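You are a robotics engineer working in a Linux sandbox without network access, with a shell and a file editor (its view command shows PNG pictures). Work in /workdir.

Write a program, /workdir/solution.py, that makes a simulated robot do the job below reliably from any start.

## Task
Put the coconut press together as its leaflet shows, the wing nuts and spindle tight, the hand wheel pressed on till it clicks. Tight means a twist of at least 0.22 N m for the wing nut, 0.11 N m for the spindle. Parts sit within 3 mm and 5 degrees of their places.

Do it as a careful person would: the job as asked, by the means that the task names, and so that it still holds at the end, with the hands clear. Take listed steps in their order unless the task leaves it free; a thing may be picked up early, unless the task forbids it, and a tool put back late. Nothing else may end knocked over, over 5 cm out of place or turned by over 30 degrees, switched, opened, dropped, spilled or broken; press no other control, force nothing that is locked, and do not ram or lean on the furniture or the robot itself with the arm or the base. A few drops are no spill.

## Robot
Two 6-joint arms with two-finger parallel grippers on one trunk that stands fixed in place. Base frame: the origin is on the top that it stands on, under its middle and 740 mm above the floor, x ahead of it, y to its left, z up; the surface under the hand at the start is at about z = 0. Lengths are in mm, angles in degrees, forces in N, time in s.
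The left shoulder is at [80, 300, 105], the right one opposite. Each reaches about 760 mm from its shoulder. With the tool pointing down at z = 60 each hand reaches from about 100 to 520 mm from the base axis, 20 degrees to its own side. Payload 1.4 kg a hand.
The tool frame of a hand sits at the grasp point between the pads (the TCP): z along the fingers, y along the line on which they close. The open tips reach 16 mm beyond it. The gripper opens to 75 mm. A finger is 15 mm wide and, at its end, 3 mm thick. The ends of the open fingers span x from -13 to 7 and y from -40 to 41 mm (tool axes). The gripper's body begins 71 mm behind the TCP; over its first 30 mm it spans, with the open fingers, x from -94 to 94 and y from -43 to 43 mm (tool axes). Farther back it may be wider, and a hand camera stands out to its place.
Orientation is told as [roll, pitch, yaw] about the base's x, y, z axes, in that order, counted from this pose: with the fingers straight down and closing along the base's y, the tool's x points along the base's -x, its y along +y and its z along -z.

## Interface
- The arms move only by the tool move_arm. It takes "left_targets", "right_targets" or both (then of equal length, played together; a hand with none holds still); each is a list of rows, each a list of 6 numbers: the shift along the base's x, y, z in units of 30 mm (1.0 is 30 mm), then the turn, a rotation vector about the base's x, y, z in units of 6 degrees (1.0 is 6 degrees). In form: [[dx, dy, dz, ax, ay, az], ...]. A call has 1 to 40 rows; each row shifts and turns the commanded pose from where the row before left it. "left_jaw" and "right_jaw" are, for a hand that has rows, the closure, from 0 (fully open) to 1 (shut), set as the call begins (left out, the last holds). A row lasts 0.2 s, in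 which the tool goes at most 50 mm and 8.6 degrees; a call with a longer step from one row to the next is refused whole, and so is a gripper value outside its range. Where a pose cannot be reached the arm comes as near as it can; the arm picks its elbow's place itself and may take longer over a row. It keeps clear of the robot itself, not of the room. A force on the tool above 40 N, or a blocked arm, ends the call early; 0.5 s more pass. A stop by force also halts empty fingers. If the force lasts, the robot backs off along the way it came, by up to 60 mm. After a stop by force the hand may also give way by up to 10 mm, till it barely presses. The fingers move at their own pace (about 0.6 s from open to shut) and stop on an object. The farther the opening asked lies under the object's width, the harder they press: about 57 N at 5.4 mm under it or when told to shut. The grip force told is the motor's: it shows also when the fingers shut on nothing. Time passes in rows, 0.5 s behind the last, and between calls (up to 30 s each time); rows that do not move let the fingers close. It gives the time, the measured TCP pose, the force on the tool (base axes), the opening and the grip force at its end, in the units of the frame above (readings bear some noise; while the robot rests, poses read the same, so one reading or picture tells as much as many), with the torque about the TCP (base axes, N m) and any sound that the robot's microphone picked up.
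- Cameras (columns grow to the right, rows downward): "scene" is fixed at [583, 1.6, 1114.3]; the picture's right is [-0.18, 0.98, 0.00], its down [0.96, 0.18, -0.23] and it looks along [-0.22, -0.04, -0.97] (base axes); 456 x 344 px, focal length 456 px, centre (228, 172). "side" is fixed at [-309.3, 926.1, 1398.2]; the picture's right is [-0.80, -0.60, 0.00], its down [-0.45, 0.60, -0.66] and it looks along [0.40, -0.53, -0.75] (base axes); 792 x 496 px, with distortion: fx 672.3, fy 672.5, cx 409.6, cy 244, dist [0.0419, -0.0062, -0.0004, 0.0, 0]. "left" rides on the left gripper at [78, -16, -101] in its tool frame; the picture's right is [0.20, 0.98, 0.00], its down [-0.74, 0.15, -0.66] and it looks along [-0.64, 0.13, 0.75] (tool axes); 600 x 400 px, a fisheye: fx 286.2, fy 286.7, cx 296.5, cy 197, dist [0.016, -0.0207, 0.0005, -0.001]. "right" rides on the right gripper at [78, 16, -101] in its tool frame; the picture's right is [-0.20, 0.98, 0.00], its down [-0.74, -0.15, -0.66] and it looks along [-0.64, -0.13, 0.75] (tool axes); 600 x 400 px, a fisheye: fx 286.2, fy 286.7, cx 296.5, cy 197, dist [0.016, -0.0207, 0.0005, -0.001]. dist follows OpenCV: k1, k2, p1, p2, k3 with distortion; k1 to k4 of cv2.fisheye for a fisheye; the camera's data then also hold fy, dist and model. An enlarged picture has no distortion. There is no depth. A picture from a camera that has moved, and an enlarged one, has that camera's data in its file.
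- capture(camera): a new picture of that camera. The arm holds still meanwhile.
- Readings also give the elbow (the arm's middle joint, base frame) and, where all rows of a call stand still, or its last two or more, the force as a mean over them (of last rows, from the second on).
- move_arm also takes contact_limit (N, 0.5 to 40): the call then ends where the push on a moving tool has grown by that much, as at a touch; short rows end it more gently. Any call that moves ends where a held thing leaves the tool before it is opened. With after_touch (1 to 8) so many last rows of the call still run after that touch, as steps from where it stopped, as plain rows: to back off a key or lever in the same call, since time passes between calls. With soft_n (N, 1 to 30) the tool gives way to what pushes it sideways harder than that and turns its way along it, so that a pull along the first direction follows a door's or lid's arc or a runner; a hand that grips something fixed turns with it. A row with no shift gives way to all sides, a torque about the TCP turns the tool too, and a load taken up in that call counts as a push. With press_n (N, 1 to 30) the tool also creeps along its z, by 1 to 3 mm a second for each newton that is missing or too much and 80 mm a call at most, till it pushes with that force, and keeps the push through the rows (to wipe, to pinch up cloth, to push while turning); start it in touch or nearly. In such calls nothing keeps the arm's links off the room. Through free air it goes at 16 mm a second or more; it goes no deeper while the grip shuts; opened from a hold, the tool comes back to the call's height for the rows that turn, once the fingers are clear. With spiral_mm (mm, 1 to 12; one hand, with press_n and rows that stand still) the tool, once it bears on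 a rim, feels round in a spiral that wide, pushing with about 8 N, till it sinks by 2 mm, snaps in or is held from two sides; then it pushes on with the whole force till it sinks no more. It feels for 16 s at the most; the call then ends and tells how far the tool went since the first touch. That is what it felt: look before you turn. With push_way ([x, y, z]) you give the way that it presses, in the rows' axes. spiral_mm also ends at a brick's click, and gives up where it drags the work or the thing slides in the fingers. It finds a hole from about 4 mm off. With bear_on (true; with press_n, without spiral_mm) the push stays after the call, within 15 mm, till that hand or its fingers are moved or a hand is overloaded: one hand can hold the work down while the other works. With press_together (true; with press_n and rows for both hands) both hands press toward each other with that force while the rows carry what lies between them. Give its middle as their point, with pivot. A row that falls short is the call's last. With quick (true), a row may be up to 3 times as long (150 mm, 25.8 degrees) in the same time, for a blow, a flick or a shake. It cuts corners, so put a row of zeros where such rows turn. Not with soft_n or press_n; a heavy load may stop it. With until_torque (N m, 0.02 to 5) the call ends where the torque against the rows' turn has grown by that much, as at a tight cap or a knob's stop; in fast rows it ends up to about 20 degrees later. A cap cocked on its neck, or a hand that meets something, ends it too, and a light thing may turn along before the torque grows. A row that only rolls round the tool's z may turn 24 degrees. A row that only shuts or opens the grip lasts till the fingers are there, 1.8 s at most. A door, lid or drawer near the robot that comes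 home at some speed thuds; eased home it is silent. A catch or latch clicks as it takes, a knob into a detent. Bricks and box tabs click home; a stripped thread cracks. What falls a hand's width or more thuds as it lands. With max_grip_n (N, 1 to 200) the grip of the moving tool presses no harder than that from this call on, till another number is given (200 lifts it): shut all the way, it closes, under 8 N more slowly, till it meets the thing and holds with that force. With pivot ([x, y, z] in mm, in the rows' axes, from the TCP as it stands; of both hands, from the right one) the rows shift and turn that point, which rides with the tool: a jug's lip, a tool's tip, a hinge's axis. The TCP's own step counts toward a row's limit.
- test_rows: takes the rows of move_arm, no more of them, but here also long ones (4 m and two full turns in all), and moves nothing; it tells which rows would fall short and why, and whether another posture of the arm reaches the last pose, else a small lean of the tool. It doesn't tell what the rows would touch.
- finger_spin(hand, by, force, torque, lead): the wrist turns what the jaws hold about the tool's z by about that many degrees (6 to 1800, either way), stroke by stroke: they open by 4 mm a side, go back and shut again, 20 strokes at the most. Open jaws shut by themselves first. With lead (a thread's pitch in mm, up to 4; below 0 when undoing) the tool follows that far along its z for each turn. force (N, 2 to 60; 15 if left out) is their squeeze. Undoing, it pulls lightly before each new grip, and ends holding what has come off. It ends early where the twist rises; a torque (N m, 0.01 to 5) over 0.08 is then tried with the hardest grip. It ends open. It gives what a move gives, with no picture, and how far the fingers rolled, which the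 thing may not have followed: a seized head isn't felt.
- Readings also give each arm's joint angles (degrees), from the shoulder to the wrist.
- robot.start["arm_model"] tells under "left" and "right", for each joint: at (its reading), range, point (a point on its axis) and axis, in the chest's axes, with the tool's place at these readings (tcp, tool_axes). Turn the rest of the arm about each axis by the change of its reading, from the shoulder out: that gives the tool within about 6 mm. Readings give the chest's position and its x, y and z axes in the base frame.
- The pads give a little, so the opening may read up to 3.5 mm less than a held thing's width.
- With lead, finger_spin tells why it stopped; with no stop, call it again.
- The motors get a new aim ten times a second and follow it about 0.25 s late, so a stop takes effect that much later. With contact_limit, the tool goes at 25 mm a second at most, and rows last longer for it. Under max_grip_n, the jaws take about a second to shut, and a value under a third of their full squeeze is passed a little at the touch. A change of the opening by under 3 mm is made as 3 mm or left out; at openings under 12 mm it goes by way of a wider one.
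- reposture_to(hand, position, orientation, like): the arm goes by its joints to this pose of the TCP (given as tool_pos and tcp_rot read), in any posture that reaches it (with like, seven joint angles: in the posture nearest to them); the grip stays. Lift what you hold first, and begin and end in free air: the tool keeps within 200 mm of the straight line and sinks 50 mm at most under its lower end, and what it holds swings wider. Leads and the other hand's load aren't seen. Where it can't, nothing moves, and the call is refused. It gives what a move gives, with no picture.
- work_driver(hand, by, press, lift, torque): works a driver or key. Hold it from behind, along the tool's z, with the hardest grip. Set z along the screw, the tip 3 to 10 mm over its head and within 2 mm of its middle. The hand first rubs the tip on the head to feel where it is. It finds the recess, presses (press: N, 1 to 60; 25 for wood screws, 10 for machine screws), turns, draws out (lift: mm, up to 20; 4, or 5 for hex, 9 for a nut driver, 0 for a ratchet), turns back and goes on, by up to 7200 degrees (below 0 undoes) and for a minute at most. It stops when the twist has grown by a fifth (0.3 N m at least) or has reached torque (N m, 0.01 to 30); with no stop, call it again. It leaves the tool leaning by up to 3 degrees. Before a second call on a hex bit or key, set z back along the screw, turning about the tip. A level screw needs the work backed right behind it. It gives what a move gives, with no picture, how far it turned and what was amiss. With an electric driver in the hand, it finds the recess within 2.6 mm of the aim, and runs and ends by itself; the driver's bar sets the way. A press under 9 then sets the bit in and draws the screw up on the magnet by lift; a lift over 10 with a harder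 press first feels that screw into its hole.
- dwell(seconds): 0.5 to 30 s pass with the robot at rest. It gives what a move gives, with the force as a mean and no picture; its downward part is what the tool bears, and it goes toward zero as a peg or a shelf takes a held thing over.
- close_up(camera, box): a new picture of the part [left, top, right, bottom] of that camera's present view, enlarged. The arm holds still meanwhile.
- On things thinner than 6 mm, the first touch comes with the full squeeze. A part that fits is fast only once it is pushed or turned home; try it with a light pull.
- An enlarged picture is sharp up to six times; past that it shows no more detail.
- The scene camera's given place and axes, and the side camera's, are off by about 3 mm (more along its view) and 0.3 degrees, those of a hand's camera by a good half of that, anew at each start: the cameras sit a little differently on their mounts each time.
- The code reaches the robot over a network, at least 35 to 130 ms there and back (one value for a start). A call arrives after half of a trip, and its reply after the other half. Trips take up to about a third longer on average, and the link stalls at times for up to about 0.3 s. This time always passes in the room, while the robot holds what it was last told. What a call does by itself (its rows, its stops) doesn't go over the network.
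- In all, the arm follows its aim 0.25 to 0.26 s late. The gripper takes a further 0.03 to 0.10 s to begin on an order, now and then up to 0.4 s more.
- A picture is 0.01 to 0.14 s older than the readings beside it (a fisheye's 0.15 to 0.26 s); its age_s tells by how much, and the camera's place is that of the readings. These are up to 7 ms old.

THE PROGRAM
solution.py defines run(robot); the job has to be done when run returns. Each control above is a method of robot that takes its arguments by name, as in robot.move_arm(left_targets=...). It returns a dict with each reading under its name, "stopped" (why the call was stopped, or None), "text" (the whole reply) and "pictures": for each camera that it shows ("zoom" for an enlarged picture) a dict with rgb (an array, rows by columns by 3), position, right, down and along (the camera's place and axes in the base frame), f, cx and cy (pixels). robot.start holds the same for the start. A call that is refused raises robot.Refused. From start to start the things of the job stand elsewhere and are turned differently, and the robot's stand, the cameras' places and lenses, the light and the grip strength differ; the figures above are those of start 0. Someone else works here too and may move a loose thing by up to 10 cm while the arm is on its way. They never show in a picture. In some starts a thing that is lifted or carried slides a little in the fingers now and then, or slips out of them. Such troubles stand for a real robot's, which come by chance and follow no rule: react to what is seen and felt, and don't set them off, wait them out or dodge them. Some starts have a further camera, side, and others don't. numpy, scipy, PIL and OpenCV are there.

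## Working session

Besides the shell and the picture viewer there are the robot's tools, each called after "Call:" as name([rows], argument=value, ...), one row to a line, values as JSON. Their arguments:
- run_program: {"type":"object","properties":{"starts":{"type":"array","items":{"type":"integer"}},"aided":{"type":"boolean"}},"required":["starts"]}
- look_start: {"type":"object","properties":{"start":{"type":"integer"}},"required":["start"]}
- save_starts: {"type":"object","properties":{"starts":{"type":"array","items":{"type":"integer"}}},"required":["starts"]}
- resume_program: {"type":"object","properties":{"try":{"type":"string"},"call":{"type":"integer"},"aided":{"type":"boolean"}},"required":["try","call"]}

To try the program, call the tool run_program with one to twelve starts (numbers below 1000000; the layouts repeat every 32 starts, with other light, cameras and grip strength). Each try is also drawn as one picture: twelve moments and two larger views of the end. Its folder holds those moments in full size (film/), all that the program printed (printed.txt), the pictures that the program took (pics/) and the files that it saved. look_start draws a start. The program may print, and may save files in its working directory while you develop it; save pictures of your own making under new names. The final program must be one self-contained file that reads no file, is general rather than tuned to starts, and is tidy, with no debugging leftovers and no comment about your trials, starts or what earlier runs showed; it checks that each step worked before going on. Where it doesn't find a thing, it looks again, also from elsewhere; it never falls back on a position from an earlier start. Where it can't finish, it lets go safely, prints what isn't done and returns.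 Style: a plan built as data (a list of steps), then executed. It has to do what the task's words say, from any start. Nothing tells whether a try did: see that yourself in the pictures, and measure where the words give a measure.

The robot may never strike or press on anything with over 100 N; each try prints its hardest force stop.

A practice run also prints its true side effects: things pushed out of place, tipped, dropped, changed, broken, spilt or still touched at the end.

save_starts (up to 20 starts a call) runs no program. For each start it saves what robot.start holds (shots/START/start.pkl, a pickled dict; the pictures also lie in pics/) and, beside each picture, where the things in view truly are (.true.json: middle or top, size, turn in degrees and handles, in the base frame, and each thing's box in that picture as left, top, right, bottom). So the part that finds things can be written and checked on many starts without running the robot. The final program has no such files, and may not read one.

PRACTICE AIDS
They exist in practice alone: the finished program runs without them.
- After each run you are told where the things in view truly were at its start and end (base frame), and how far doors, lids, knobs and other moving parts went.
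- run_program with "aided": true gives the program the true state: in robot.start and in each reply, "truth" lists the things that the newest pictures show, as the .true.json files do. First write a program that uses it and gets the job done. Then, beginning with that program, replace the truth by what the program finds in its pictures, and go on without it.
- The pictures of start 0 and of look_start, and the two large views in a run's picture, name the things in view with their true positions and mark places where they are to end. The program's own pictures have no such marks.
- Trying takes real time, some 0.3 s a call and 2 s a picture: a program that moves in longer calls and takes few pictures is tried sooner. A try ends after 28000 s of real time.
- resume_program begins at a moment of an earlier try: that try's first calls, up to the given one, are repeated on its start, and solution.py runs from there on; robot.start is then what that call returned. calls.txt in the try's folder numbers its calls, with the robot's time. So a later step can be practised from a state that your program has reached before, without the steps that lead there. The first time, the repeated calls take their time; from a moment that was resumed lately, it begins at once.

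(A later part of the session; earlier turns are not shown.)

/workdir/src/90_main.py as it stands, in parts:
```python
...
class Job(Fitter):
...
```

```bash
cd /workdir; cat src/82_fallen.py src/70_plan.py
```

```text
# ---------------------------------------------------------------- parts that may lie anyhow

Sight = collections.namedtuple("Sight", "view eye screen aim")


def attitudes(kind):
    """All the ways in which a part may be turned, about 15 degrees apart."""
    return [rot(Z * heading) @ rot(Y * lean) @ rot(Z * turn) for lean in range(0, 181, 15)
            for heading in np.linspace(0, 360, int(24 * np.sin(np.radians(lean))) + 1, endpoint=False)
            for turn in np.arange(0, 360 / kind.fold if kind.fold else 1, 15)]


class Guess:
    """A frame that the middle of a shape may have, tried on one picture after another."""
    JITTER = np.diag(np.square([1.2, 1.2, 1.2, 0.5, 0.5, 0.5]))

    def __init__(self, shape, middle):
        self.shape, self.middle, self.spread, self.fits = shape, middle, np.zeros((6, 6)), []

    def pose(self):
        return self.middle @ frame(-self.shape.centre)

    def doubt(self, sight, across, along, turn):
        ray = unit(self.middle[:3, 3] - sight.eye[:3, 3])
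        self.spread, self.fits = np.diag(np.repeat([across, turn], 3) ** 2), []
        self.spread[:3, :3] += along ** 2 * np.outer(ray, ray)

    def try_on(self, sight):
        axes = np.kron(np.eye(2), sight.eye[:3, :3])
        spread = axes.T @ (self.spread + self.JITTER) @ axes
        fit = Fit(sight.view, [(self.shape, frame(-self.shape.centre))], inv(sight.eye) @ self.middle, sight.screen)
        fit.search(spread)
        fit.refine(spread)
        if fit.count > 25:
            self.fits.append(fit)
            if fit.match > 0.5:
                self.middle, self.spread = sight.eye @ fit.pose, axes @ inv(inv(spread) + fit.H) @ axes.T

    def worth(self, room):
        """The length of the edges that it explains, against its size; less if it floats or sticks in something."""
        edges = sum(fit.count * (fit.match - 0.45) * np.linalg.norm(fit.pose[:3, 3]) / fit.view.f[0] for fit in self.fits)
        skin = apply(self.pose(), self.shape.skin)
        gaps, low = room.apart(skin), skin[:, 2].min()
        slack = 3 + np.sqrt(self.spread[2, 2])
        amiss = max(min(gaps.min(), low), -low, slack) - slack + 25 * np.mean(gaps < 0.3)
        return edges / self.shape.radius * (0.2 + 0.8 * np.exp(-(amiss / 5) ** 2))


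def best_guess(kind, sights, room):
    """The few best guesses from each picture are tried on all of them."""
    shape, kept = kind.shape, []
    for sight in sights:
        back, distance = inv(sight.eye), np.linalg.norm(sight.aim - sight.eye[:3, 3])
        rough = Fit(sight.view, [(shape, frame())], back @ frame(sight.aim - shape.centre), sight.screen)
        shares = 1 + np.arange(-0.14, 0.1, 0.07)[::1 if distance < 500 else 2] * min(1, 400 / distance)
        poses = rough.guess(back[:3, :3] @ attitudes(kind), shares, 0.4 * shape.radius + 18)
        guesses, unlike = [Guess(shape, sight.eye @ pose @ frame(shape.centre)) for pose in poses[:50]], []
        for guess in guesses:
            guess.doubt(sight, 0.03 * shape.radius, distance / 25, 6.0)
            guess.try_on(sight)
        for guess in sorted(guesses, key=lambda guess: -guess.worth(room)):
            turns_ = [inv(other.middle) @ guess.middle for other in unlike]
            if all(lean_of(T) > 10 or kind.fold and abs(wrap(yaw_of(T), 360 / kind.fold)) > 10 for T in turns_):
                unlike.append(guess)
        for guess in unlike[:4]:
            guess.doubt(sight, 1.0, distance / 45, 2.0)
            for other in sorted(sights, key=lambda other: other is not sight):
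                guess.try_on(other)
        kept += unlike[:4]
    return max(kept, key=lambda guess: guess.worth(room), default=None)


class Retriever(Scout):
    """Finds a fallen part: by its colour from afar, and then by its edges from several sides."""

    def leads(self, camera, thing):
        """The places where the camera sees the colour of a lost part: (score, point)."""
        world, colour, radius = self.world, thing.kind.colours[0][0], thing.shape.radius
        beneath = [other for other in world.things.values()
                   if other.known and other.name != "leaflet" and other.kind.colours[0][0] != colour]
        survey, room, found = world.survey(camera, beneath), Room(world, self.arms[0]), []
        for mound in world.clutter:
            survey.cover_shape(*mound)
        shown = survey.map(colour, 16.0)
        for other in beneath:
            survey.cover_shape(other.shape, other.pose())
        shown = (shown + survey.map(colour, 16.0)) / 2 * world.top
        size = min(radius, 60) / CELL
        scores = ndimage.gaussian_filter(shown, 0.4 * size) - 0.7 * ndimage.gaussian_filter(shown, size)
        if thing.last is not None:
            scores *= 0.25 + 0.75 * np.exp(-(distance_from(thing.last) / 250) ** 2)
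        for _ in range(3):
            score, place = scores.max(), AREA[np.unravel_index(scores.argmax(), scores.shape)]
            scores[distance_from(place) < max(0.8 * radius, 35)] = 0
            for _ in range(3):
                place = np.average(AREA, (0, 1), np.dstack([shown ** 2 * (distance_from(place) < radius) + 1e-9] * 2))
            ray = np.linspace(camera.pose()[:3, 3], np.r_[place, 16], 300)
            ray = ray[ray[:, 2] < 200]
            found.append((score, ray[np.r_[room.apart(ray[:-1]) < 8, True].argmax()]))
        return [(score, point) for score, point in found
                if score > 0.06 and all(shape.distance(point[None])[0] > 20 for shape, _ in world.clutter)]

    def sight_of(self, camera, thing, point):
        """A close-up of the part's colour near a point."""
        near = [at for _, at in self.leads(camera, thing) if np.linalg.norm(at - point) < 70]
        aim = (near + [point])[0]
        view = self.world.picture(camera, aim + (thing.shape.radius + 30) * np.vstack([np.eye(3), -np.eye(3)]))
        return view and Sight(view, camera.pose(), self.world.screen(camera, ()), aim)

    def make_out(self, thing, point, least):
        """See whether the part lies at a point, and how; least is the worth of a guess that will do."""
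        cameras = itertools.chain(self.world.fixed, itertools.islice(self.sights(point), 2))
        sights = [sight for camera in cameras if (sight := self.sight_of(camera, thing, point))]
        room = Room(self.world, self.arms[0], (thing,))
        guess = best_guess(thing.kind, sights, room)
        trace("make out", thing.name, point, guess and guess.worth(room), guess and guess.middle[:3, 3], guess and lean_of(guess.middle), guess and [fit.match for fit in guess.fits], fit=guess.fits[-1] if guess and guess.fits else None)
        if not guess or guess.worth(room) < least or np.median([fit.match for fit in guess.fits]) < 0.6:
            return False
        if thing.kind.reversible and guess.middle[:3, 2] @ (Z - X / 2) < 0:
            guess.middle = guess.middle @ frame(R=rot(X * 180))
        sunk = min(apply(guess.pose(), thing.shape.corners)[:, 2].min(), 0)
        thing.put(shifted(guess.pose(), -sunk * Z), [2.0] * 6, play=[3] * 6)
        thing.sure = True
        return True

    def vantages(self):
        """Cameras with one new view of the table after another."""
        for turns_ in self.PARKINGS:
            for arm, turn in zip(self.arms, turns_):
                self.park(arm, turn)
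            if self.world["leaflet"].known:                 # a falling part may have pushed it
                self.world.confirm(self.world.fixed[0], self.world["leaflet"])
            yield self.world.fixed
            for camera in itertools.islice(iter(self.explore, None), 4):
                yield [camera]

    def retrieve(self, thing):
        thing.fallen, tried = True, []
        self.world.ghosts.pop(thing, None)
        for cameras in self.vantages():
            leads = sorted((lead for camera in cameras for lead in self.leads(camera, thing)), key=lambda lead: -lead[0])
            trace("leads", thing.name, [np.r_[score, point] for score, point in leads])
            for score, point in leads[:3]:
                if len(tried) < 14 and sum(np.linalg.norm(point - at) < 40 for at in tried) < 2:
                    tried.append(point)
                    if self.make_out(thing, point, max(2.1 - len(tried) / 4, 1)):
                        return
# ---------------------------------------------------------------- keeping clear, and choosing grips

class Room:
    """What one arm has to keep clear of, but for some things; extra shapes count as well.

    alone: take the other arm to be parked.
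    """
    OWN = 10                                # the robot keeps its hands at least this far from the arms' feet

    def __init__(self, world, arm, but=(), extra=(), alone=False):
        self.arm = arm
        shapes = world.obstacles((*but, arm.held)) + list(extra)
        self.shapes = [(shape, inv(pose), apply(pose, shape.centre)) for shape, pose in shapes]
        self.beware_of(arm.other.balls(PARKED[arm.other.name], arm.other.gap) if alone else arm.other.bulk())
        reach = np.vstack([AREA[world.top > 0], [(0, -410)]] + [apply(pose, shape.corners)[:, :2]
                                                                for shape, pose in world.shapes()])
        self.far, self.right = max(reach[:, 0].max(), 600) + 10, reach[:, 1].min() - 80

    def beware_of(self, balls):
        """Take these for the other arm."""
        self.other = balls[balls[:, 3] > 9]

    def apart(self, points):
        """How far points lie from the things and the room's walls."""
        gaps, square = np.minimum(self.far - points[:, 0], points[:, 1] - self.right), (points ** 2).sum(1)
        for shape, back, centre in self.shapes:
            near = np.flatnonzero(square - 2 * points @ centre + centre @ centre < (shape.radius + shape.NEAR) ** 2)
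            margin = self.OWN * (shape is ARM_FOOT)
            gaps[near] = np.minimum(gaps[near], shape.distance(apply(back, points[near])) - margin)
        return gaps

    def gaps(self, balls):
        points = balls[..., :3].reshape(-1, 3)
        gaps = np.minimum(points[:, 2], self.apart(points))
        near = np.flatnonzero(((points > self.other[:, :3].min(0) - 130)
                               & (points < self.other[:, :3].max(0) + 130)).all(1))
        for *centre, radius in self.other:
            gaps[near] = np.minimum(gaps[near], np.linalg.norm(points[near] - centre, axis=1) - radius - 15)
        return gaps.reshape(balls.shape[:-1]) - balls[..., 3]

    def spare(self, q, gap):
        """The arm's clearance for close work, in multiples of what each part of it needs."""
        balls = self.arm.balls(q, gap)[..., :-2, :]
        return (self.gaps(balls) / np.interp(balls[..., 3], (2, 8, 20, 46), (1.6, 4, 7, 12))).min(-1)

    def clearance(self, q):
        """The clearance in mm of the arm and its load."""
        arm = self.arm
        balls = arm.balls(q, arm.gap)[..., :-2, :]
        if arm.held:
            skin = apply(inv(arm.pose()) @ arm.held.pose(), arm.held.shape.skin)
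            balls = np.concatenate([balls, placed(chain(q, arm.base)[0], np.c_[skin, np.full(len(skin), 3)])], -2)
        return self.gaps(balls).min(-1)

    def passable(self, a, b, ends, margin):
        """Is the straight way between two sets of joint angles free? Near the route's ends less room will do."""
        q = np.linspace(a, b, int(travel(a, b) / 14) + 2)
        need = np.min([np.minimum(margin, clear - 3 + 0.15 * travel(q, end)) for end, clear in ends], axis=0)
        return (self.clearance(q) > need).all()

    def route(self, goal, margin=20):
        """True joint angles that lead from where the arm is to goal."""
        arm, random = self.arm, np.random.default_rng(0)
        start = arm.joints()
        ends = [(q, self.clearance(q)) for q in (start, goal)]
        if self.passable(start, goal, ends, margin):
            return [goal]
        for count, spread in ((60, 0.6), (160, 1.0), (300, 1.8)):
            share = random.uniform(-0.3, 1.3, (count, 1)).clip(0, 1)
            vias = start + share * (goal - start) + spread * random.normal(size=(count, 6)) * [8, 12, 14, 14, 10, 18]
            vias += spread * random.uniform(size=(count, 1)) * [0, -35, 0, 8, 0, 0]
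            vias = vias.clip(LOW + arm.bias + 5, HIGH + arm.bias - 5)
            nodes = np.vstack([start, goal, vias[(self.clearance(vias) > margin) & (arm.ease(vias) > 0)]])
            lean = chain(nodes, arm.base)[0][:, 2, :3]
            cost = travel(nodes[:, None], nodes) + 40 + 300 * np.linalg.norm(lean[:, None] - lean, axis=2)
            free = set()
            for _ in range(6 * count):
                length, before = dijkstra(cost, indices=1, return_predecessors=True)
                if np.isinf(length[0]):
                    break
                legs = [(0, before[0])]
                while legs[-1][1] != 1:
                    legs.append((legs[-1][1], before[legs[-1][1]]))
                for i, j in legs:
                    if (i, j) not in free and not self.passable(nodes[i], nodes[j], ends, margin):
                        cost[i, j] = cost[j, i] = 0
                        break
                    free.add((i, j))
                else:
                    return [nodes[j] for _, j in legs]
        if margin > 8:
            return self.route(goal, margin / 2)
        raise Trouble("no free way for the arm")

    def merits(self, tools, gaps, lifts, endwise=False, need=1.0):
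        """How good tool poses are to work at, coming from above or else along the fingers; above zero they will do."""
        up = -tools[..., None, :3, 2] if endwise else Z
        q = joints_for(shifted(tools[..., None, :, :], np.c_[list(lifts)] * up), self.arm.base)
        merit = np.minimum((self.arm.ease(q).min(-1) - 2.5) / 14, 1)
        for T in self.arm.barred:
            merit[np.linalg.norm((tools - T) * [1, 1, 1, 0.015], axis=(-2, -1)) < 0.3] = -1
        ease = merit.copy()
        for k, gap in itertools.product(range(len(lifts)), np.unique(gaps)):
            left = (merit > 0) & (gaps == gap)
            if left.any():
                merit[left] = np.minimum(merit[left], (self.spare(q[left][:, k], gap) - need) / 1.5)
        return np.where(merit > 0, merit + 0.3 * ease, -1)


def nearest(balls, others):
    """The least gap between a set of balls and another, or each of several others."""
    square = ((others[..., None, :3] ** 2).sum(-1) - 2 * others[..., :3] @ balls[:, :3].T + (balls[:, :3] ** 2).sum(1))
    return (np.sqrt(square.clip(0)) - others[..., 3:] - balls[:, 3]).min((-2, -1))


def travel(a, b):
    """About how far the hand goes between two sets of joint angles, in mm."""
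    return np.linalg.norm((a - b) * [7, 6, 5, 3.5, 3, 2], axis=-1)


PAD = np.array([-1.0, 0, 9])                # the point between the pads that a part is held at


def jaw_frames(sites, tilts, floor=None, about=None, back=0.0):
    """Tool frames in a part's frame, with the jaws leaning about their closing line.

    sites: (x, y, direction of closing); floor: the height that the fingertips reach down to;
    about: instead of that, the height of the pads' middle; back: how far the hand stays back from there.
    """
    frames = []
    for (x, y, yaw), tilt in itertools.product(sites, tilts):
        R = rot(Z * (yaw - 90)) @ rot(-Y * tilt) @ DOWN
        z = about or floor + 7 * np.cos(np.radians(tilt)) + 7.5 * abs(np.sin(np.radians(tilt)))
        frames.append(frame([x, y, z] - R @ (PAD + back * Z), R))
    return frames


def face_pinches(x, z):
    """Tool frames in a part's frame that pinch its upper and lower face near its edge."""
    turns_ = [rot(Z * swing) @ rot(-Y * 90) @ rot(Z * roll) for swing in range(-45, 46, 15) for roll in (-90, 90)]
    return [frame([x, 0, z] - R @ PAD, R) for R in turns_]


Choice = collections.namedtuple("Choice", "merit arm grip width opening way")


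class Grips:
    """Ways to take a part with a squeeze of force.

    Each family is (cost, the part's width there, the room left on each side of it, frames).
    A cost of 1 marks those that only serve to bring the part to a better place on the table.
    """

    def __init__(self, force, *families):
        self.force, self.frames = force, np.array([T for *_, frames in families for T in frames])
        costs, self.widths, play = np.array([figures for *figures, frames in families for _ in frames]).T
        self.openings, self.firm = np.minimum(self.widths + 2 * play, OPENING), costs < 1
        self.tilts = np.degrees(np.arccos(-self.frames[:, 2, 2].clip(-1, 1)))
        self.costs = costs + self.tilts / 200

    def choice(self, merit, arm, number, grip, way=None):
        return Choice(merit, arm, grip, self.widths[number], self.openings[number], way)

    def within(self, tilt, rest):
        """Which of them can lean by less than that when the part lies at rest."""
        return np.abs(self.tilts - lean_of(rest)) < tilt


def alike(kind):
    """The turns about its z that leave a part as it is."""
    return turns(360 / kind.fold if kind.fold else 15)


def on_wall(radius, angles):
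    return [(radius * np.cos(np.radians(a)), radius * np.sin(np.radians(a)), a + flip)
            for a in angles for flip in (0, 180)]


def across(*directions):
    return [(0, 0, direction) for direction in directions]


TILTS, LYING, OVER = range(-40, 61, 10), [*range(-142, -37, 15), *range(38, 143, 15)], range(60, 301, 15)
GRIPS = {
    "beaker": Grips(12, (0, 52, 9, jaw_frames(across(90), TILTS, 23)),
                    (1, 48, 9, jaw_frames(across(90), OVER, about=13))),
    "pan": Grips(45, (0, 3, 7, jaw_frames(on_wall(64.5, range(-65, 246, 10)), range(-20, 41, 10), 7.5))),
    "sieve": Grips(30, (0, 16, 11, jaw_frames(across(90), TILTS, 8.5)), (1, 5, 6, face_pinches(36, 2.5))),
    "bag": Grips(20, (0, 23, 11, jaw_frames(across(90), TILTS, 54.5)), (1, 47, 9, face_pinches(24, 23.5))),
    "cylinder": Grips(45, (0, 3, 8, jaw_frames(on_wall(46.3, [0]), TILTS, 73)),
                      (1, 3, 8, jaw_frames(on_wall(46.3, [0]), range(-60, 61, 15), about=81)),
                      (1, 3, 8, jaw_frames(on_wall(46.3, [0]), range(120, 241, 15), about=7))),
    "piston": Grips(40, (0, 24, 11, jaw_frames(across(90), TILTS, 29.5)), (1, 26, 7, face_pinches(34, 13))),
    "crossbar": Grips(55, (0, 31.7, 9, jaw_frames(across(90), TILTS, 3)),
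                      (0.2, 28.5, 9, jaw_frames(across(*range(-75, 76, 15)), TILTS, 14.3)),
                      (1, 31.7, 7, jaw_frames([(40, 0, 90), (-40, 0, 90)], range(-45, 46, 15), 3)),
                      (1, 31.7, 7, jaw_frames([(x, 0, 90) for x in (-40, 0, 40)], range(135, 226, 15), about=3)),
                      (1, 12, 7, [T for x in (-35, 35) for T in flat(x, 0, 90) @ face_pinches(4, 6)])),
    "nut": Grips(40, (0, 20.7, 9, jaw_frames(across(90), TILTS, 3.5)),
                 (0.2, 20.7, 9, jaw_frames(across(75, 105), TILTS, 3.5)),
                 (0.5, 20.7, 10, jaw_frames(across(60, 120), TILTS, 3.5)),
                 (1, 43.6, 8, jaw_frames(across(0), range(-50, 61, 5), about=19)),
                 (1, 20.7, 9, jaw_frames(across(90), OVER, about=6, back=1)),
                 (1, 16, 9, flat(0, 0, 90) @ face_pinches(2.5, 8))),
    "spindle": Grips(50, (0, 27.6, 10, jaw_frames(across(90), [*range(-140, -29, 10), *range(30, 141, 5)], about=57)),
                     (0.5, 27.6, 5, jaw_frames(across(90), LYING, about=57)),
                     *((0.7, 13.4, 5, jaw_frames(across(90), LYING, about=z, back=4 - z / 10)) for z in (9, 20, 32))),
    "wheel": Grips(55, (0, 48.5, 9, jaw_frames(across(30), range(-40, 81, 10), about=19.5)),
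                   (0.5, 54.6, 8, jaw_frames(across(0), range(-40, 81, 10), about=19.5)),
                   (1, 23, 9, jaw_frames(across(0, 30), OVER, about=3, back=1))),
}


def grips_of(thing):
    return GRIPS[thing.name.split()[-1]]
```

```bash
cd /workdir; grep -n "class Kind" -A 75 src/20_parts.py | cut -c1-170; cat dev/t_plan.py; cat dev/sub.py; cat dev/gates.py dev/matches.py
```

```text
104:class Kind:
105-    """What a part looks like and how it may lie.
106-
107-    colours: points in the part with the colour that they show;
108-    fold: how often it repeats in a turn about its z (0 for a round part);
109-    rest: the turn from upright in which it usually lies on the table;
110-    doubt: how far from where its colours show it has to be looked for;
111-    sign: the one small piece, if any, by which its turn is told; reversible: whether it fits either way up.
112-    """
113-
114-    def __init__(self, shape, colours, fold=0, rest=(0, 0, 0), doubt=None, sign=None, reversible=False):
115-        self.shape, self.fold, self.sign, self.reversible = shape, fold, sign, reversible
116-        self.doubt = doubt or np.clip(0.45 * shape.radius, 12, 32)
117-        self.colours = [(name, np.array(points, float)) for name, points in colours.items()]
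118-        self.rest = self.resting(rot(rest))
119-        self.period = 360 if any(rest) else 360 / fold if fold else 0       # the turn after which it looks the same
120-
121-    def resting(self, R):
122-        """The pose in which it touches the table when it is turned by R."""
123-        middle = R @ [0, 0, self.shape.centre[2]]
124-        return frame((-middle[0], -middle[1], -(self.shape.corners @ R[2]).min()), R)
125-
126-    def marks(self):
127-        """The coloured points of the part lying at rest, and points of the table around it."""
128-        marks = [(name, apply(self.rest, points)) for name, points in self.colours]
129-        if all(name != "table" for name, _ in marks):
130-            z = marks[0][1][:, 2].mean()
131-            foot, ways = apply(self.rest, self.shape.corners)[:, :2], circle(1, 0, 16)[:, :2]
132-            foot = foot[(ways @ foot.T).argmax(1)] + (6 + z / 2) * ways
133-            foot = np.vstack([foot, foot[:1]])
134-            run = np.r_[0, np.cumsum(np.linalg.norm(np.diff(foot, axis=0), axis=1))]
135-            at = np.arange(16) / 16 * run[-1]
136-            marks.append(("table", np.c_[np.interp(at, run, foot[:, 0]), np.interp(at, run, foot[:, 1]), [z] * 16]))
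137-        return marks
138-
139-
140-def rings(*sizes):
141-    return np.vstack([circle(r, z, 8) for r, z in sizes])
142-
143-
144-KINDS = {
145-    "stand": Kind(make_stand(), {"wood": box((-95, -45, 0, 45, 95), (-62, 0, 62), (DECK,)),
146-                                 "pale": box((-95, -50, 50, 95), (-127, -110), (PLATE,))}, 1),
147-    "leaflet": Kind(make_leaflet(), {"print": [(-96 + 152 * t, y, 3 + 260 * t) for t in (0.1, 0.35, 0.6, 0.85)
148-                                               for y in (-180, -110, -35, 35, 110, 180)],
149-                                     "table": [(-108, y, 0) for y in range(-200, 201, 50)]
150-                                     + [(-85, y, 0) for y in (-235, -225, 225, 235)]},
151-                    fold=12, doubt=120),                    # it faces the robot, so few turns need trying
152-    "pan": Kind(make_pan(), {"pale": np.vstack([rings((58, 10), (25, 4)), box((-3, 3), (-75, -90), (6,))])}, 1,
153-                sign=Shape([], *spout_pieces())),
154-    "crossbar": Kind(make_crossbar(), {"red": box((-100, -70, -45, -25, 25, 45, 70, 100), (-9, 9), (10,))}, 2),
155-    "piston": Kind(turned((0, 0, 0), (42.4, 0, 0), (43.4, 3, 1), (43.4, 26, 1), (11.9, 26, 1), (11.9, 44.5, 1),
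156-                          (10.5, 46, 1), (0, 46, 0)), {"blue": rings((37, 16), (18, 24))}),
157-    "sieve": Kind(turned((0, 0, 0), (43, 0, 1), (43, 3.4, 0), (41.4, 5, 0), (8, 5, 1), (8, 18, 1), (5, 21, 1),
158-                         (0, 21, 0), lines=[beneath(4.5)]), {"brass": rings((37, 4), (18, 4))}),
159-    "bag": Kind(turned((0, 0, 0), (35.5, 0, 0), (39.5, 3, 0), (40.6, 9, 0), (41.25, 22, 0), (40.7, 36, 0),
160-                       (39.5, 42, 0), (33, 46.4, 0), (20, 48.8, 0), (10.6, 51.9, 1), (10.6, 54, 0), (12.9, 65.7, 1),
161-                       (0, 65.7, 0)), {"cream": rings((33, 32), (16, 48))}),
162-    "cylinder": Kind(turned((45, 0, 0), *bead(46.4, 1.6, 1.5, -75, 45), (47, 3.2, 0), (47, 84.8, 0),
163-                            *bead(46.4, 86.4, 1.5, -45, 195), (45, 84.8, 0), (45, 0, 0)),
164-                     {"steel": rings((40, 20), (40, 72), (20, 48))}, reversible=True),
165-    "block": Kind(turned((0, 0, 0), (31.8, 0, 1), (31.8, 28, 1), (7.85, 28, 1), (7.4, 27, 0), (7.4, 2, 0)),
166-                  {"wood": rings((26, 16), (17, 24))}),
167-    "beaker": Kind(turned((0, 0, 0), (20.8, 0, 0), (22.5, 1.8, 0), (25.55, 36.9, 0), (26.3, 36.9, 1), (26.3, 38.9, 1),
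168-                          (24.2, 38.9, 1), (21.3, 2.3, 1), (0, 2.3, 0)), {"grey": rings((17, 24), (8, 16))}),
169-    "wheel": Kind(make_wheel(), {"black": rings((19, 20), (8, 20))}, 6),
170-    "nut": Kind(make_nut(), {"brass": np.vstack([circle(7.5, 12, 6), box((-17, -12, 12, 17), (0,), (16,))])}, 2),
171-    "spindle": Kind(turned((0, 0, 0), (4.5, 0, 1), (6.7, 4, 0), (6.7, 50, 0), (13.8, 50, 1), (13.8, 63.7, 1),
172-                           (4.95, 63.7, 0), (4.95, 73, 0), (3.6, 74.7, 1), (0, 74.7, 0)),
173-                    {"metal": np.vstack([box((0,), (0,), range(6, 72, 8)), box((0,), (-8, 8), (54, 60))])},
174-                    rest=(0, 81.7, 0)),
175-}
176-
177-# The middle and the spread of: red over blue, green over both and brightness (as logarithms,
178-# against the table top), and the amount of fine detail.
179-COLOURS = {
RESUME = None; STEPS = range(11); QUIET = True
def run(robot):
    rb = Log(robot); w = None
    try:
        names = [s.part for s in PLAN]; steps = [PLAN[k] for k in STEPS]; step = None
        if RESUME:
            w = restore('/workdir/runs/%s/cp_%s.pkl' % (RESUME[0], RESUME[1].replace(' ', '_')), rb); steps = [s for s in steps if names.index(s.part) >= names.index(RESUME[1])]
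        else:
            w = Job(rb); w.get_ready(); compare(w.world); checkpoint(w, rb, 'begun')
        for step in steps:
            checkpoint(w, rb, step.part); ok = w.do(step); compare(w.world, [step.part, 'stand'])
            if not ok: print('NOT DONE', step.part); break
        checkpoint(w, rb, 'end'); w.stand_down(step)
    except Exception: traceback.print_exc()
    finally: rb.save()
def sub(f,a,b,n=1):
    f='/workdir/src/'+f if '/' not in f else f
    s=open(f).read(); assert s.count(a)>=1,(f,a); open(f,'w').write(s.replace(a,b,n))
# gates.py RUN...: how many tries each gate took
import sys,glob,collections
C=collections.defaultdict(collections.Counter)
for r in sys.argv[1:]:
  for d in sorted(glob.glob('/workdir/runs/%s_*'%r)):
    part=None; n=0; th=0
    for l in open(d+'/trace.txt'):
        w=l.split()
        if len(w)<4: continue
        if w[2]=='choose': part=w[3]; n=0; th=0
        if w[2]=='gate':
            n+=1
            if float(w[4])<float(w[3])-3: C[part,w[3]][n]+=1; n=0
            elif n==5: C[part,w[3]]['X']+=1; n=0
        if w[2]=='thread': th+=1
        if w[2]=='swing' and th: C[part,'thread'][th]+=1; th=0
for k,v in C.items(): print(k,dict(sorted(v.items(),key=str)))
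import sys,glob,collections,re,numpy as np
C=collections.defaultdict(list)
for r in sys.argv[1:]:
  for d in sorted(glob.glob('/workdir/runs/%s_*'%r)):
    for l in open(d+'/trace.txt'):
        m=re.match(r'\d+ \d+ look (\w+) ([a-z ]+?) (\d\.\d+) (\d+) .* (ov\d+)',l)
        if m: C[m[2].split()[-1],'hand' if m[1] in('left','right') else 'fixed'].append((float(m[3]),d[-12:],m[5],int(m[4])))
for k in sorted(C):
    v=np.array([x[0] for x in C[k]]); print('%-9s %-5s n=%4d'%(*k,len(v)),np.percentile(v,[1,3,10,50]).round(2),'<.5: %d  .5-.6: %d'%((v<.5).sum(),((v>=.5)&(v<.6)).sum()))
```

```bash
cd /workdir; python3 dev/matches.py 035 036; python3 dev/gates.py 032 035 036; grep -h "gate 11" runs/036_start178/trace.txt | cut -c1-200
```

```text
bag       fixed n= 511 [0.79 0.82 0.85 0.93] <.5: 0  .5-.6: 0
bag       hand  n= 396 [0.7  0.71 0.75 0.82] <.5: 1  .5-.6: 1
beaker    fixed n= 150 [0.79 0.8  0.86 0.93] <.5: 0  .5-.6: 0
beaker    hand  n= 339 [0.85 0.86 0.88 0.93] <.5: 0  .5-.6: 0
block     fixed n=  18 [0.92 0.92 0.93 0.96] <.5: 0  .5-.6: 0
block     hand  n=  24 [0.84 0.86 0.89 0.93] <.5: 0  .5-.6: 0
crossbar  fixed n= 557 [0.83 0.87 0.94 0.99] <.5: 0  .5-.6: 0
crossbar  hand  n= 821 [0.84 0.91 0.94 0.98] <.5: 0  .5-.6: 0
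cylinder  fixed n= 617 [0.81 0.85 0.87 0.93] <.5: 1  .5-.6: 0
cylinder  hand  n= 542 [0.64 0.73 0.8  0.92] <.5: 5  .5-.6: 0
leaflet   fixed n=  29 [0.96 0.97 0.97 1.  ] <.5: 0  .5-.6: 0
nut       fixed n= 234 [0.77 0.86 0.92 0.97] <.5: 0  .5-.6: 1
nut       hand  n=1901 [0.64 0.85 0.95 0.98] <.5: 1  .5-.6: 9
pan       fixed n=1311 [0.7  0.77 0.8  0.88] <.5: 0  .5-.6: 6
pan       hand  n= 785 [0.69 0.72 0.76 0.86] <.5: 0  .5-.6: 0
piston    fixed n= 229 [0.78 0.79 0.81 0.91] <.5: 0  .5-.6: 0
piston    hand  n= 293 [0.76 0.78 0.8  0.9 ] <.5: 0  .5-.6: 0
sieve     fixed n= 448 [0.92 0.95 0.98 1.  ] <.5: 1  .5-.6: 0
sieve     hand  n= 417 [0.92 0.96 0.98 0.99] <.5: 1  .5-.6: 0
spindle   fixed n= 297 [0.69 0.73 0.78 0.87] <.5: 0  .5-.6: 0
spindle   hand  n= 841 [0.55 0.59 0.67 0.81] <.5: 0  .5-.6: 30
stand     fixed n=1447 [0.77 0.84 0.88 0.96] <.5: 0  .5-.6: 0
stand     hand  n=2055 [0.76 0.83 0.9  0.97] <.5: 0  .5-.6: 0
wheel     fixed n= 106 [0.85 0.86 0.89 0.97] <.5: 0  .5-.6: 0
wheel     hand  n= 315 [0.73 0.78 0.82 0.89] <.5: 0  .5-.6: 0
('beaker', '44') {1: 36}
('beaker', '6') {1: 36}
('pan', '12') {1: 36}
('sieve', '8') {1: 36}
('bag', '16') {1: 36}
('cylinder', '70') {1: 37}
('cylinder', '9') {1: 37}
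('piston', '37') {1: 36}
('crossbar', '26') {1: 35, 2: 1}
('first', 'thread') {1: 36}
('second', 'thread') {1: 36}
('spindle', 'thread') {1: 35, 2: 1}
('wheel', '11') {'X': 1, 1: 30, 2: 2, 3: 1, 4: 1}
1007 1564 gate 11 8.95 [1.80 8.60 7.40] [-0.89 0.56]
1019 1570 gate 11 9.92 [3.90 8.20 7.80] [-0.89 -0.65]
1032 1578 gate 11 8.73 [2.80 7.70 7.60] [-1.07 0.38]
1039 1583 gate 11 9.96 [1.70 7.80 7.40] [-0.66 -0.39]
1046 1588 gate 11 10.21 [1.40 6.70 8.70] [-0.72 -0.26]
1101 1656 gate 11 7.43 [5.40 -2.00 6.80] [0.73 0.31]
```

```bash
cd /workdir; cat dev/why3.py; timeout 550 python3 dev/why3.py 034_start130:cylinder 034_start131:piston 034_start102:crossbar 2>&1 | tail -40
```

```text
exec(open('/workdir/dev/off.py').read())
for a_ in sys.argv[1:]:
    run,part=a_.split(':'); w=load(run,'end'); th=w.world[part]; w.unbar(); g=grips_of(th); tools=th.pose()@alike(th.kind)@g.frames[:,None]; best=[]
    for a in w.arms:
        room=Room(w.world,a,alone=True); q=joints_for(shifted(tools[...,None,:,:],np.c_[[0,15,30,50]]*-tools[...,None,:3,2]),a.base); e=a.ease(q).min(-1)
        for i,j in np.argwhere(e>2.5):
            b=a.balls(q[i,j],g.openings[i])[...,:-2,:]; sp=room.gaps(b)/np.interp(b[...,3],(2,8,20,46),(1.6,4,7,12)); l,m=np.unravel_index(sp.argmin(),sp.shape)
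            best.append((sp.min(),a.name[0],i,int(g.tilts[i]),int(lean_of(DOWN@tools[i,j,:3,:3])*np.sign(tools[i,j,2,0]+1e-9)),l,np.round(b[l,m]).astype(int).tolist()))
    best.sort(key=lambda x:-x[0]); print(run,part,th.middle().round(),th.pose()[:3,2].round(2),'low %.1f'%apply(th.pose(),th.shape.skin)[:,2].min(),len(best))
    for b in best[:5]: print('    %.1f %s #%d g%d w%d l%d %s'%b)
    print('  picks',[(w.pick_merits(a,th)>0).sum() for a in w.arms])
    t=time.time()
    try: give,take,pose=w.meeting(th); print('  meeting',give.arm.name,give.width,take.width,pose[:3,3],time.time()-t)
    except Trouble as e: print('  ',e,[len(list(w.meetings(a,th))) for a in w.arms])
034_start130 cylinder [ 461. -161.   47.] [-1.    0.09 -0.01] low -0.9 421
    0.4 r #2 g19 w-80 l3 [155, -250, 159, 46]
    0.1 l #25 g14 w-90 l3 [284, -185, 60, 16]
    -0.0 r #20 g50 w77 l3 [163, -281, 149, 46]
    -0.0 r #1 g29 w-75 l0 [415, -164, 90, 3]
    -0.0 r #1 g29 w-69 l0 [416, -152, 90, 3]
  picks [np.int64(0), np.int64(0)]
   no hand gets at the cylinder as it lies [0, 0]
034_start131 piston [ 331. -300.   25.] [ 0.53  0.1  -0.84] low -1.2 24
    -2.9 l #17 g90 w-84 l3 [358, -100, 77, 32]
    -3.0 l #21 g90 w-84 l3 [343, -76, 70, 32]
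    -3.2 l #23 g90 w-84 l3 [337, -82, 66, 32]
    -3.2 l #19 g90 w-84 l1 [350, -80, 74, 32]
    -3.3 l #19 g90 w-69 l1 [430, -154, 116, 32]
  picks [np.int64(0), np.int64(0)]
   no hand gets at the piston as it lies [0, 0]
034_start102 crossbar [480. -22.  16.] [-1.   -0.01  0.01] low -0.9 131
    -0.2 r #172 g90 w15 l0 [499, 9, 13, 2]
    -0.4 r #188 g90 w0 l0 [500, -62, 14, 2]
    -0.4 l #178 g90 w-29 l0 [499, 16, 13, 2]
    -0.5 r #169 g90 w-30 l0 [499, 11, 12, 2]
    -0.6 l #180 g90 w-44 l0 [499, 14, 12, 2]
  picks [np.int64(0), np.int64(0)]
   no hand gets at the crossbar as it lies [0, 0]
```

```bash
cd /workdir; for d in runs/035_* runs/036_*; do echo "$(basename $d | cut -c10-) $(grep -h 'gate 11' $d/trace.txt | awk '{printf "%s(%s %s) ", $5,$9,$10}') | $(grep -h ' push ' $d/trace.txt | awk '{printf "%s:%s ", $4,$5}' | cut -c1-110)"; done
```

```text
160 4.57([-0.31 0.07])  | 8:0.25 12:-0.93 16:-1.73 20:-2.23 24:-3.61 
161 3.80([-0.16 0.69])  | 8:-1.02 12:-1.82 16:-2.09 20:-4.12 24:-6.23 28:-8.99 
162 3.99([-0.39 -0.32])  | 8:-1.30 12:-2.11 16:-3.00 20:-3.61 24:-6.70 
163 3.97([-0.38 -0.41])  | 8:-0.89 12:-1.91 16:-2.89 20:-3.36 24:-4.87 
164 1.65([-0.38 -0.68])  | 8:-0.19 12:-1.31 16:-2.28 20:-2.43 24:-4.94 
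165 7.87([-0.89 -0.32])  | 8:0.08 12:-1.99 16:-2.50 20:-3.18 24:-4.78 28:-10.79 
166 6.80([-1.83 0.42])  | 8:-0.85 12:-2.25 16:-3.05 20:-3.89 24:-5.88 28:-11.16 32:-12.82 
167 3.50([0.59 0.19])  | 8:-1.49 12:-3.04 16:-4.08 20:-5.99 24:-7.55 
168 4.01([-1.80 -0.95])  | 8:-0.27 12:-1.68 16:-2.42 20:-4.79 24:-6.23 28:-6.73 
169 8.37([-0.37 -1.21]) 7.88([-0.75 -0.45])  | 8:0.41 12:-1.20 16:-1.79 20:-3.29 24:-6.02 28:-7.42 32:-8.88 
170 9.27([-0.39 1.25]) 8.99([-0.82 0.74]) 8.15([-1.27 0.64]) 3.01([-1.85 1.27])  | 8:0.39 12:-0.64 16:-1.27 20:-1.89 24:-6.04 28:-7.80 
171 9.56([1.19 0.93]) 8.76([0.42 0.26]) 7.83([-0.58 0.33])  | 8:-0.29 12:-1.71 16:-3.25 20:-4.69 
172 2.69([-0.55 0.53])  | 8:-1.03 12:-2.63 16:-3.05 20:-3.99 24:-5.27 28:-10.08 32:-11.09 
173 3.98([-0.24 0.91])  | 8:0.17 12:-0.96 16:-1.94 20:-3.89 24:-5.70 28:-7.71 
174 8.59([-0.48 0.80]) 1.45([-1.02 1.33])  | 8:-0.48 12:-1.45 16:-2.03 20:-2.89 24:-5.34 28:-7.42 
175 5.94([-0.73 -0.29])  | 8:-0.90 12:-2.53 16:-3.51 20:-4.64 24:-6.98 
176 4.43([-0.65 0.02])  | 8:0.26 12:-1.62 16:-2.34 20:-3.26 24:-6.06 
177 3.17([-0.86 0.28])  | 8:-1.10 12:-2.43 16:-2.83 20:-3.35 24:-5.64 28:-9.13 
178 8.95([-0.89 0.56]) 9.92([-0.89 -0.65]) 8.73([-1.07 0.38]) 9.96([-0.66 -0.39]) 10.21([-0.72 -0.26]) 7.43([0.73 0.31])  | 8:0.09 12:-1.41 16:-2.21 20:-3.62 
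179 3.65([-0.01 0.08])  | 8:-1.26 12:-2.82 16:-3.40 20:-4.08 24:-7.42 
180 5.63([-0.46 -0.79])  | 8:-0.47 12:-1.04 16:-2.01 20:-2.55 24:-4.33 28:-5.78 32:-8.81 
181 4.72([0.08 0.22])  | 8:0.95 12:-0.09 16:-0.71 20:-2.12 24:-6.00 28:-7.63 
182 3.04([0.14 0.13])  | 8:-0.82 12:-2.07 16:-3.23 20:-5.20 24:-7.09 28:-9.77 
183 3.52([0.66 0.52])  | 8:0.31 12:-0.95 16:-1.71 20:-2.29 24:-4.67 28:-8.46 
```

```bash
cd /workdir; cp -r src src_c13
cat src/45_hand.py | head -44; grep -n "^def \|^class \|    def " src/10_geometry.py | cut -c1-120 | head -50; cat dev/off.py | head -30; cat dev/t_drop.py
```

```text
# ---------------------------------------------------------------- the robot's bulk, as balls (x, y, z, radius)

FINGER = np.array([(14.5, -8, 6.5, 3), (4, -14, 7, 4), (-2, -19, 7, 5), (-22, -32, 8, 8.5), (-40, -48, 9, 15),
                   (-50, -94, 9, 20), (-63, -96, 9, 24)])          # z, x from, x to, thickness


def finger_balls():
    """The finger on the +y side of shut jaws."""
    balls = []
    for z in (14.5, 11.5, 8, 4, 0, -5, -11, -18, -26, -35, -46, -60):
        low, high, thick = (np.interp(-z, -FINGER[:, 0], FINGER[:, k]) for k in (1, 2, 3))
        r = thick / 2
        count = int(np.ceil((high - low - thick) / max(thick, 4))) + 1
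        balls += [(x, r, z, r) for x in np.linspace(low + r, high - r, count)]
    return np.array(balls)


def row_of_balls(a, b, radius, count):
    return np.c_[np.linspace(a, b, count), np.full(count, radius)]


FINGER_BALLS = finger_balls()
PALM_BALLS = np.vstack([np.c_[box((-82, -56, -30, -4), (-33, -11, 11, 33), (-84,)), np.full(16, 16)],
                        row_of_balls((-44, 0, -110), (-44, 0, -166), 32, 3), [(-82, 0, -110, 16)]])
WRIST_BALLS = np.array([(-40, 0, -5, 38), (-72, 0, 0, 38), (-45, 0, -45, 34), (0, 0, -74, 42)])


def placed(T, balls):
    """Balls carried by a frame, or by each of several."""
    centres = balls[:, :3] @ np.swapaxes(T[..., :3, :3], -1, -2) + T[..., None, :3, 3]
    return np.concatenate([centres, np.broadcast_to(balls[:, 3:], centres.shape[:-1] + (1,))], -1)


def hand_balls(gap):
    finger = FINGER_BALLS + [0, gap / 2, 0, 0]
    return np.vstack([finger, finger * [1, -1, 1, 1], PALM_BALLS])


def make_fingers():
    """The edges of the open fingers that the hand's camera sees."""
    outer = ((8.2, 39.0, 12), (6.4, 42.5, -2), (9.3, 46.1, -24), (9.2, 54.5, -44))
    inner = ((-7, 37.5, 12), (-18.6, 37.5, -2), (-31.6, 37.5, -22), (-44, 37.5, -40))
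    lines = [[(x, side * y, z) for x, y, z in line] for side in (-1, 1) for line in (outer, inner)]
    return Shape([], [box((-94, 6), (-43, 43), (-100, -71))], lines)
6:def unit(v):
10:def rot(vector):
15:def rotvec(R):
21:def spin(axis, angle):
33:def frame(p=(0, 0, 0), R=np.eye(3)):
39:def flat(x, y, yaw=0.0, z=0.0):
44:def turns(step):
49:def inv(T):
53:def apply(T, points):
57:def nudge(T, d):
62:def shifted(T, d):
66:def between(A, B):
71:def yaw_of(T):
75:def lean_of(T):
79:def wrap(angle, period=360.0):
83:def circle(radius, z=0.0, count=24, centre=(0, 0)):
88:def box(x, y, z):
92:class Shape:
101:    def __init__(self, lathes=(), blocks=(), lines=(), bends=()):
127:    def _sample(self, number, chain, before, after):
139:    def skin(self):
147:    def sections(self):
150:    def _section(self, profile):
160:    def distance(self, points):
173:    def outline(self, eye):
189:    def hides(self, points, eye, start=1.2):
# offline: load(run,tag) -> Job from a checkpoint
exec(open('/workdir/dev/lib.py').read()); exec(open('/workdir/dev/harness.py').read())
def trace(*a,**k): pass
def load(run,tag): return restore('/workdir/runs/%s/cp_%s.pkl'%(run,tag.replace(' ','_')),None)
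def step_of(n): return [s for s in PLAN if s.part==n][0]
def topview(w,focus=None,half=170,extra=(),arm_q=None,scale=None):
    W=w.world; c=np.array([350,0]) if focus is None else np.array(focus[:2]); half=half if focus is not None else 700
    k=scale or 330/half; n=int(2*half*k); im=np.full((n,n,3),255,np.uint8)
    px=lambda p:(np.c_[(c[1]-np.atleast_2d(p)[:,1]),(c[0]-np.atleast_2d(p)[:,0])]*k+n/2).astype(np.int32)
    for m,col in ((W.top,(235,235,235)),(W.bare,(255,235,215))):
        for u,v in px(AREA[m>0]): cv2.rectangle(im,(int(u-2*k),int(v-2*k)),(int(u+2*k),int(v+2*k)),col,-1)
    for shape,pose in W.obstacles()+list(extra):
        for piece in shape.pieces: cv2.polylines(im,[cv2.convexHull(px(apply(pose,piece)))],True,(0,0,0),1)
    for n_,t in W.things.items():
        if t.known: cv2.putText(im,n_,tuple(int(v) for v in px(t.pose()[:3,3])[0]),0,.4,(0,0,255),1)
    if arm_q:
        for arm,q,gap in arm_q:
            for b in arm.balls(q,gap): cv2.circle(im,tuple(int(v) for v in px(b[:3])[0]),max(int(b[3]*k),1),(0,150,0),1)
    return im
CHANCE = 0.6; GATHER = True
class Askew(BaseException): pass
DROP = dict(armed=None, rng=None, count=0)
_send, _bring = Arm.send, Worker.bring
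def send(self, aims, gap=None, **options):
    if DROP['armed'] and self.held and len(aims) > 5:
        DROP['armed'] = None; k = min(int(DROP['rng'].integers(4, 10)), len(aims) - 1)
        _send(self, aims[:k], gap, **options); drop(self, aims[k:k + 1])
    return _send(self, aims, gap, **options)
def drop(arm, aims):
    name, at = arm.held.name, arm.held.middle()
    _send(arm, [*aims, aims[-1]], arm.opening); arm.jaws(0, rows=6); arm.robot.capture(camera='scene')
    t = true_of(name, at); DROP['last'] = t
    trace('DROP', name, at, 'lies', t['centre'], 'tilt', t['tilt'], 'z', t['foot_top_z'])
    raise Trouble('injected drop')
def true_of(name, at):
    return min((t for n, t in DEV['truth'][name.split()[-1]]), key=lambda t: np.linalg.norm(np.array(t['centre'][:2]) - at[:2]))
def bring(self, arm, step, way):
    if step.part in DROP['parts']: DROP['parts'].remove(step.part); DROP['armed'] = True
    return _bring(self, arm, step, way)
Arm.send, Worker.bring = send, bring
def askew(name, t):
    return t['foot_top_z'][0] > 3 or (abs(t['tilt'] - 82) > 5 if name == 'spindle' else t['tilt'] > 3)
def gather(w, thing):
    W, rb, rng = w.world, w.world.robot, DROP['rng']
    for arm in w.arms:
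        if arm.held: arm.held = None; w.let_go(arm)
    rb.capture(camera='scene'); t = true_of(thing.name, np.array(DROP['last']['centre'], float)); c = np.array(t['centre'], float)
    lost = thing.middle(); thing.sure = False; W.lose(thing)
    r = t['size'][0] / 2 if thing.name != 'crossbar' else 60
    W.ghosts[thing] = (turned((0, 0, 0), (r, 0, 0), (r, t['foot_top_z'][1], 0), (0, t['foot_top_z'][1], 0)), flat(*c[:2]))
    views = []
    def keep(camera):
        whole = rb.capture(camera=camera.name)['pictures'][camera.name]; aim = c + rng.normal(size=3) * [10, 10, 0]; s = thing.shape.radius + 30
        class R:
            def close_up(s, **k): r = rb.close_up(**k); s.p = r['pictures']['zoom']; return r
            def capture(s, **k): s.p = None; return {'pictures': {camera.name: whole}}
        W.robot = R(); W.robot.p = None
        try: W.picture(camera, aim + np.vstack([np.eye(3), -np.eye(3)]) * s); zoom = W.robot.p
        finally: W.robot = rb
        views.append(dict(camera=camera.name, pose=camera.pose(), whole=whole, zoom=zoom, aim=aim, balls=np.vstack([a.bulk() for a in w.arms]),
                          things={n: x.pose() for n, x in W.things.items() if x.known}))
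    for arm in w.arms: w.park(arm)
    for camera in W.fixed: keep(camera)
    for distance, steep in ((310, 1.0), (250, 1.0), (250, 0.0)):
        arm = w.face(c, distance, steep)
        if arm: W.orient(arm); keep(arm.camera)
    DROP['count'] += 1
    pickle.dump(dict(part=thing.name, truth=t, lost=lost, views=views, top=W.top, bare=W.bare, all={k: [e[1] for e in v] for k, v in DEV['truth'].items()}), open('sample_%d.pkl' % DROP['count'], 'wb'))
    trace('SAMPLE', DROP['count'], thing.name, t['centre'], t['tilt'])
def throw(w, step):
    """Drop a part so that it overlaps something."""
    W, rng = w.world, DROP['rng']; thing = W[step.part]
    choice = max((w.best(a, thing, w.table_merits(a, thing, thing.pose()[None])[0], *w.seat_merits(a, step)) for a in w.arms), key=lambda c: c.merit)
    if choice.merit <= 0: choice = w.relay(step)[0]
    if choice.merit <= 0: return
    arm = choice.arm; w.clear_for(arm); w.pick(thing, choice)
    hold = inv(thing.pose()) @ arm.pose(); R = (w.seat(step) @ choice.way)[:3, :3]
    others = [x for x in W.things.values() if x.known and x is not thing and x.name != 'leaflet' and x.parent is None] + [W['stand']] * 6
    room = Room(W, arm, alone=True)
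    for _ in range(400):
        o = others[rng.integers(len(others))]; p = apply(o.pose(), o.shape.skin[rng.integers(len(o.shape.skin))])
        p = p + np.r_[rng.normal(size=2) * thing.shape.radius * 0.45, rng.uniform(30, 110)]
        T = frame(p, R if rng.uniform() < .5 else thing.pose()[:3, :3]) @ hold; q = joints_for(T, arm.base)
        if arm.ease(q) > 6 and room.clearance(q) > 20: break
    else: return w.lay_down(arm, step)
    w.go(arm, T)
    try: drop(arm, [arm.aim])
    except Trouble: pass
    gather(w, thing)
def run(robot):
    rb = Log(robot); rng = DROP['rng'] = np.random.default_rng(int(robot.start['pictures']['scene']['rgb'].sum()))
    DROP['parts'] = [s.part for s in PLAN if rng.uniform() < CHANCE]
    try:
        w = Job(rb); w.get_ready(); checkpoint(w, rb, 'begun'); step = None; left = list(PLAN); _recover = w.recover
        def recover(self, step):
            t = DROP.pop('last', None)
            if GATHER and t and askew(step.part, t) and np.linalg.norm(np.array(t['centre']) - apply(self.seat(step), self.world[step.part].shape.centre)) > 6:
                DROP['last'] = t; raise Askew()
            Worker.recover(self, step)
        Job.recover = recover
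        try:
            while left:
                step = left.pop(0); checkpoint(w, rb, step.part); ok = w.do(step); compare(w.world, [step.part, 'stand'])
                if not ok: print('NOT DONE', step.part); break
            checkpoint(w, rb, 'end'); w.stand_down(step)
            if ok: return
        except Askew:
            print('ASKEW', step.part, DROP['last']); DROP['parts'] = []; gather(w, w.world[step.part])
        DROP['parts'] = []
        for step in (PLAN[::-1] if GATHER else []):
            try:
                if w.world[step.part].known and w.world[step.part].parent is None:
                    if not w.world[step.support].known: step = Step(step.part, 'stand', flat(0, 0, z=DECK + 40), (10,), 1)
                    throw(w, step)
            except MISHAPS as trouble:
                trace('TROUBLE', step.part, trouble, where=True)
                try: w.stand_down(step)
                except MISHAPS: pass
    except Exception: traceback.print_exc()
    finally: rb.save()
```

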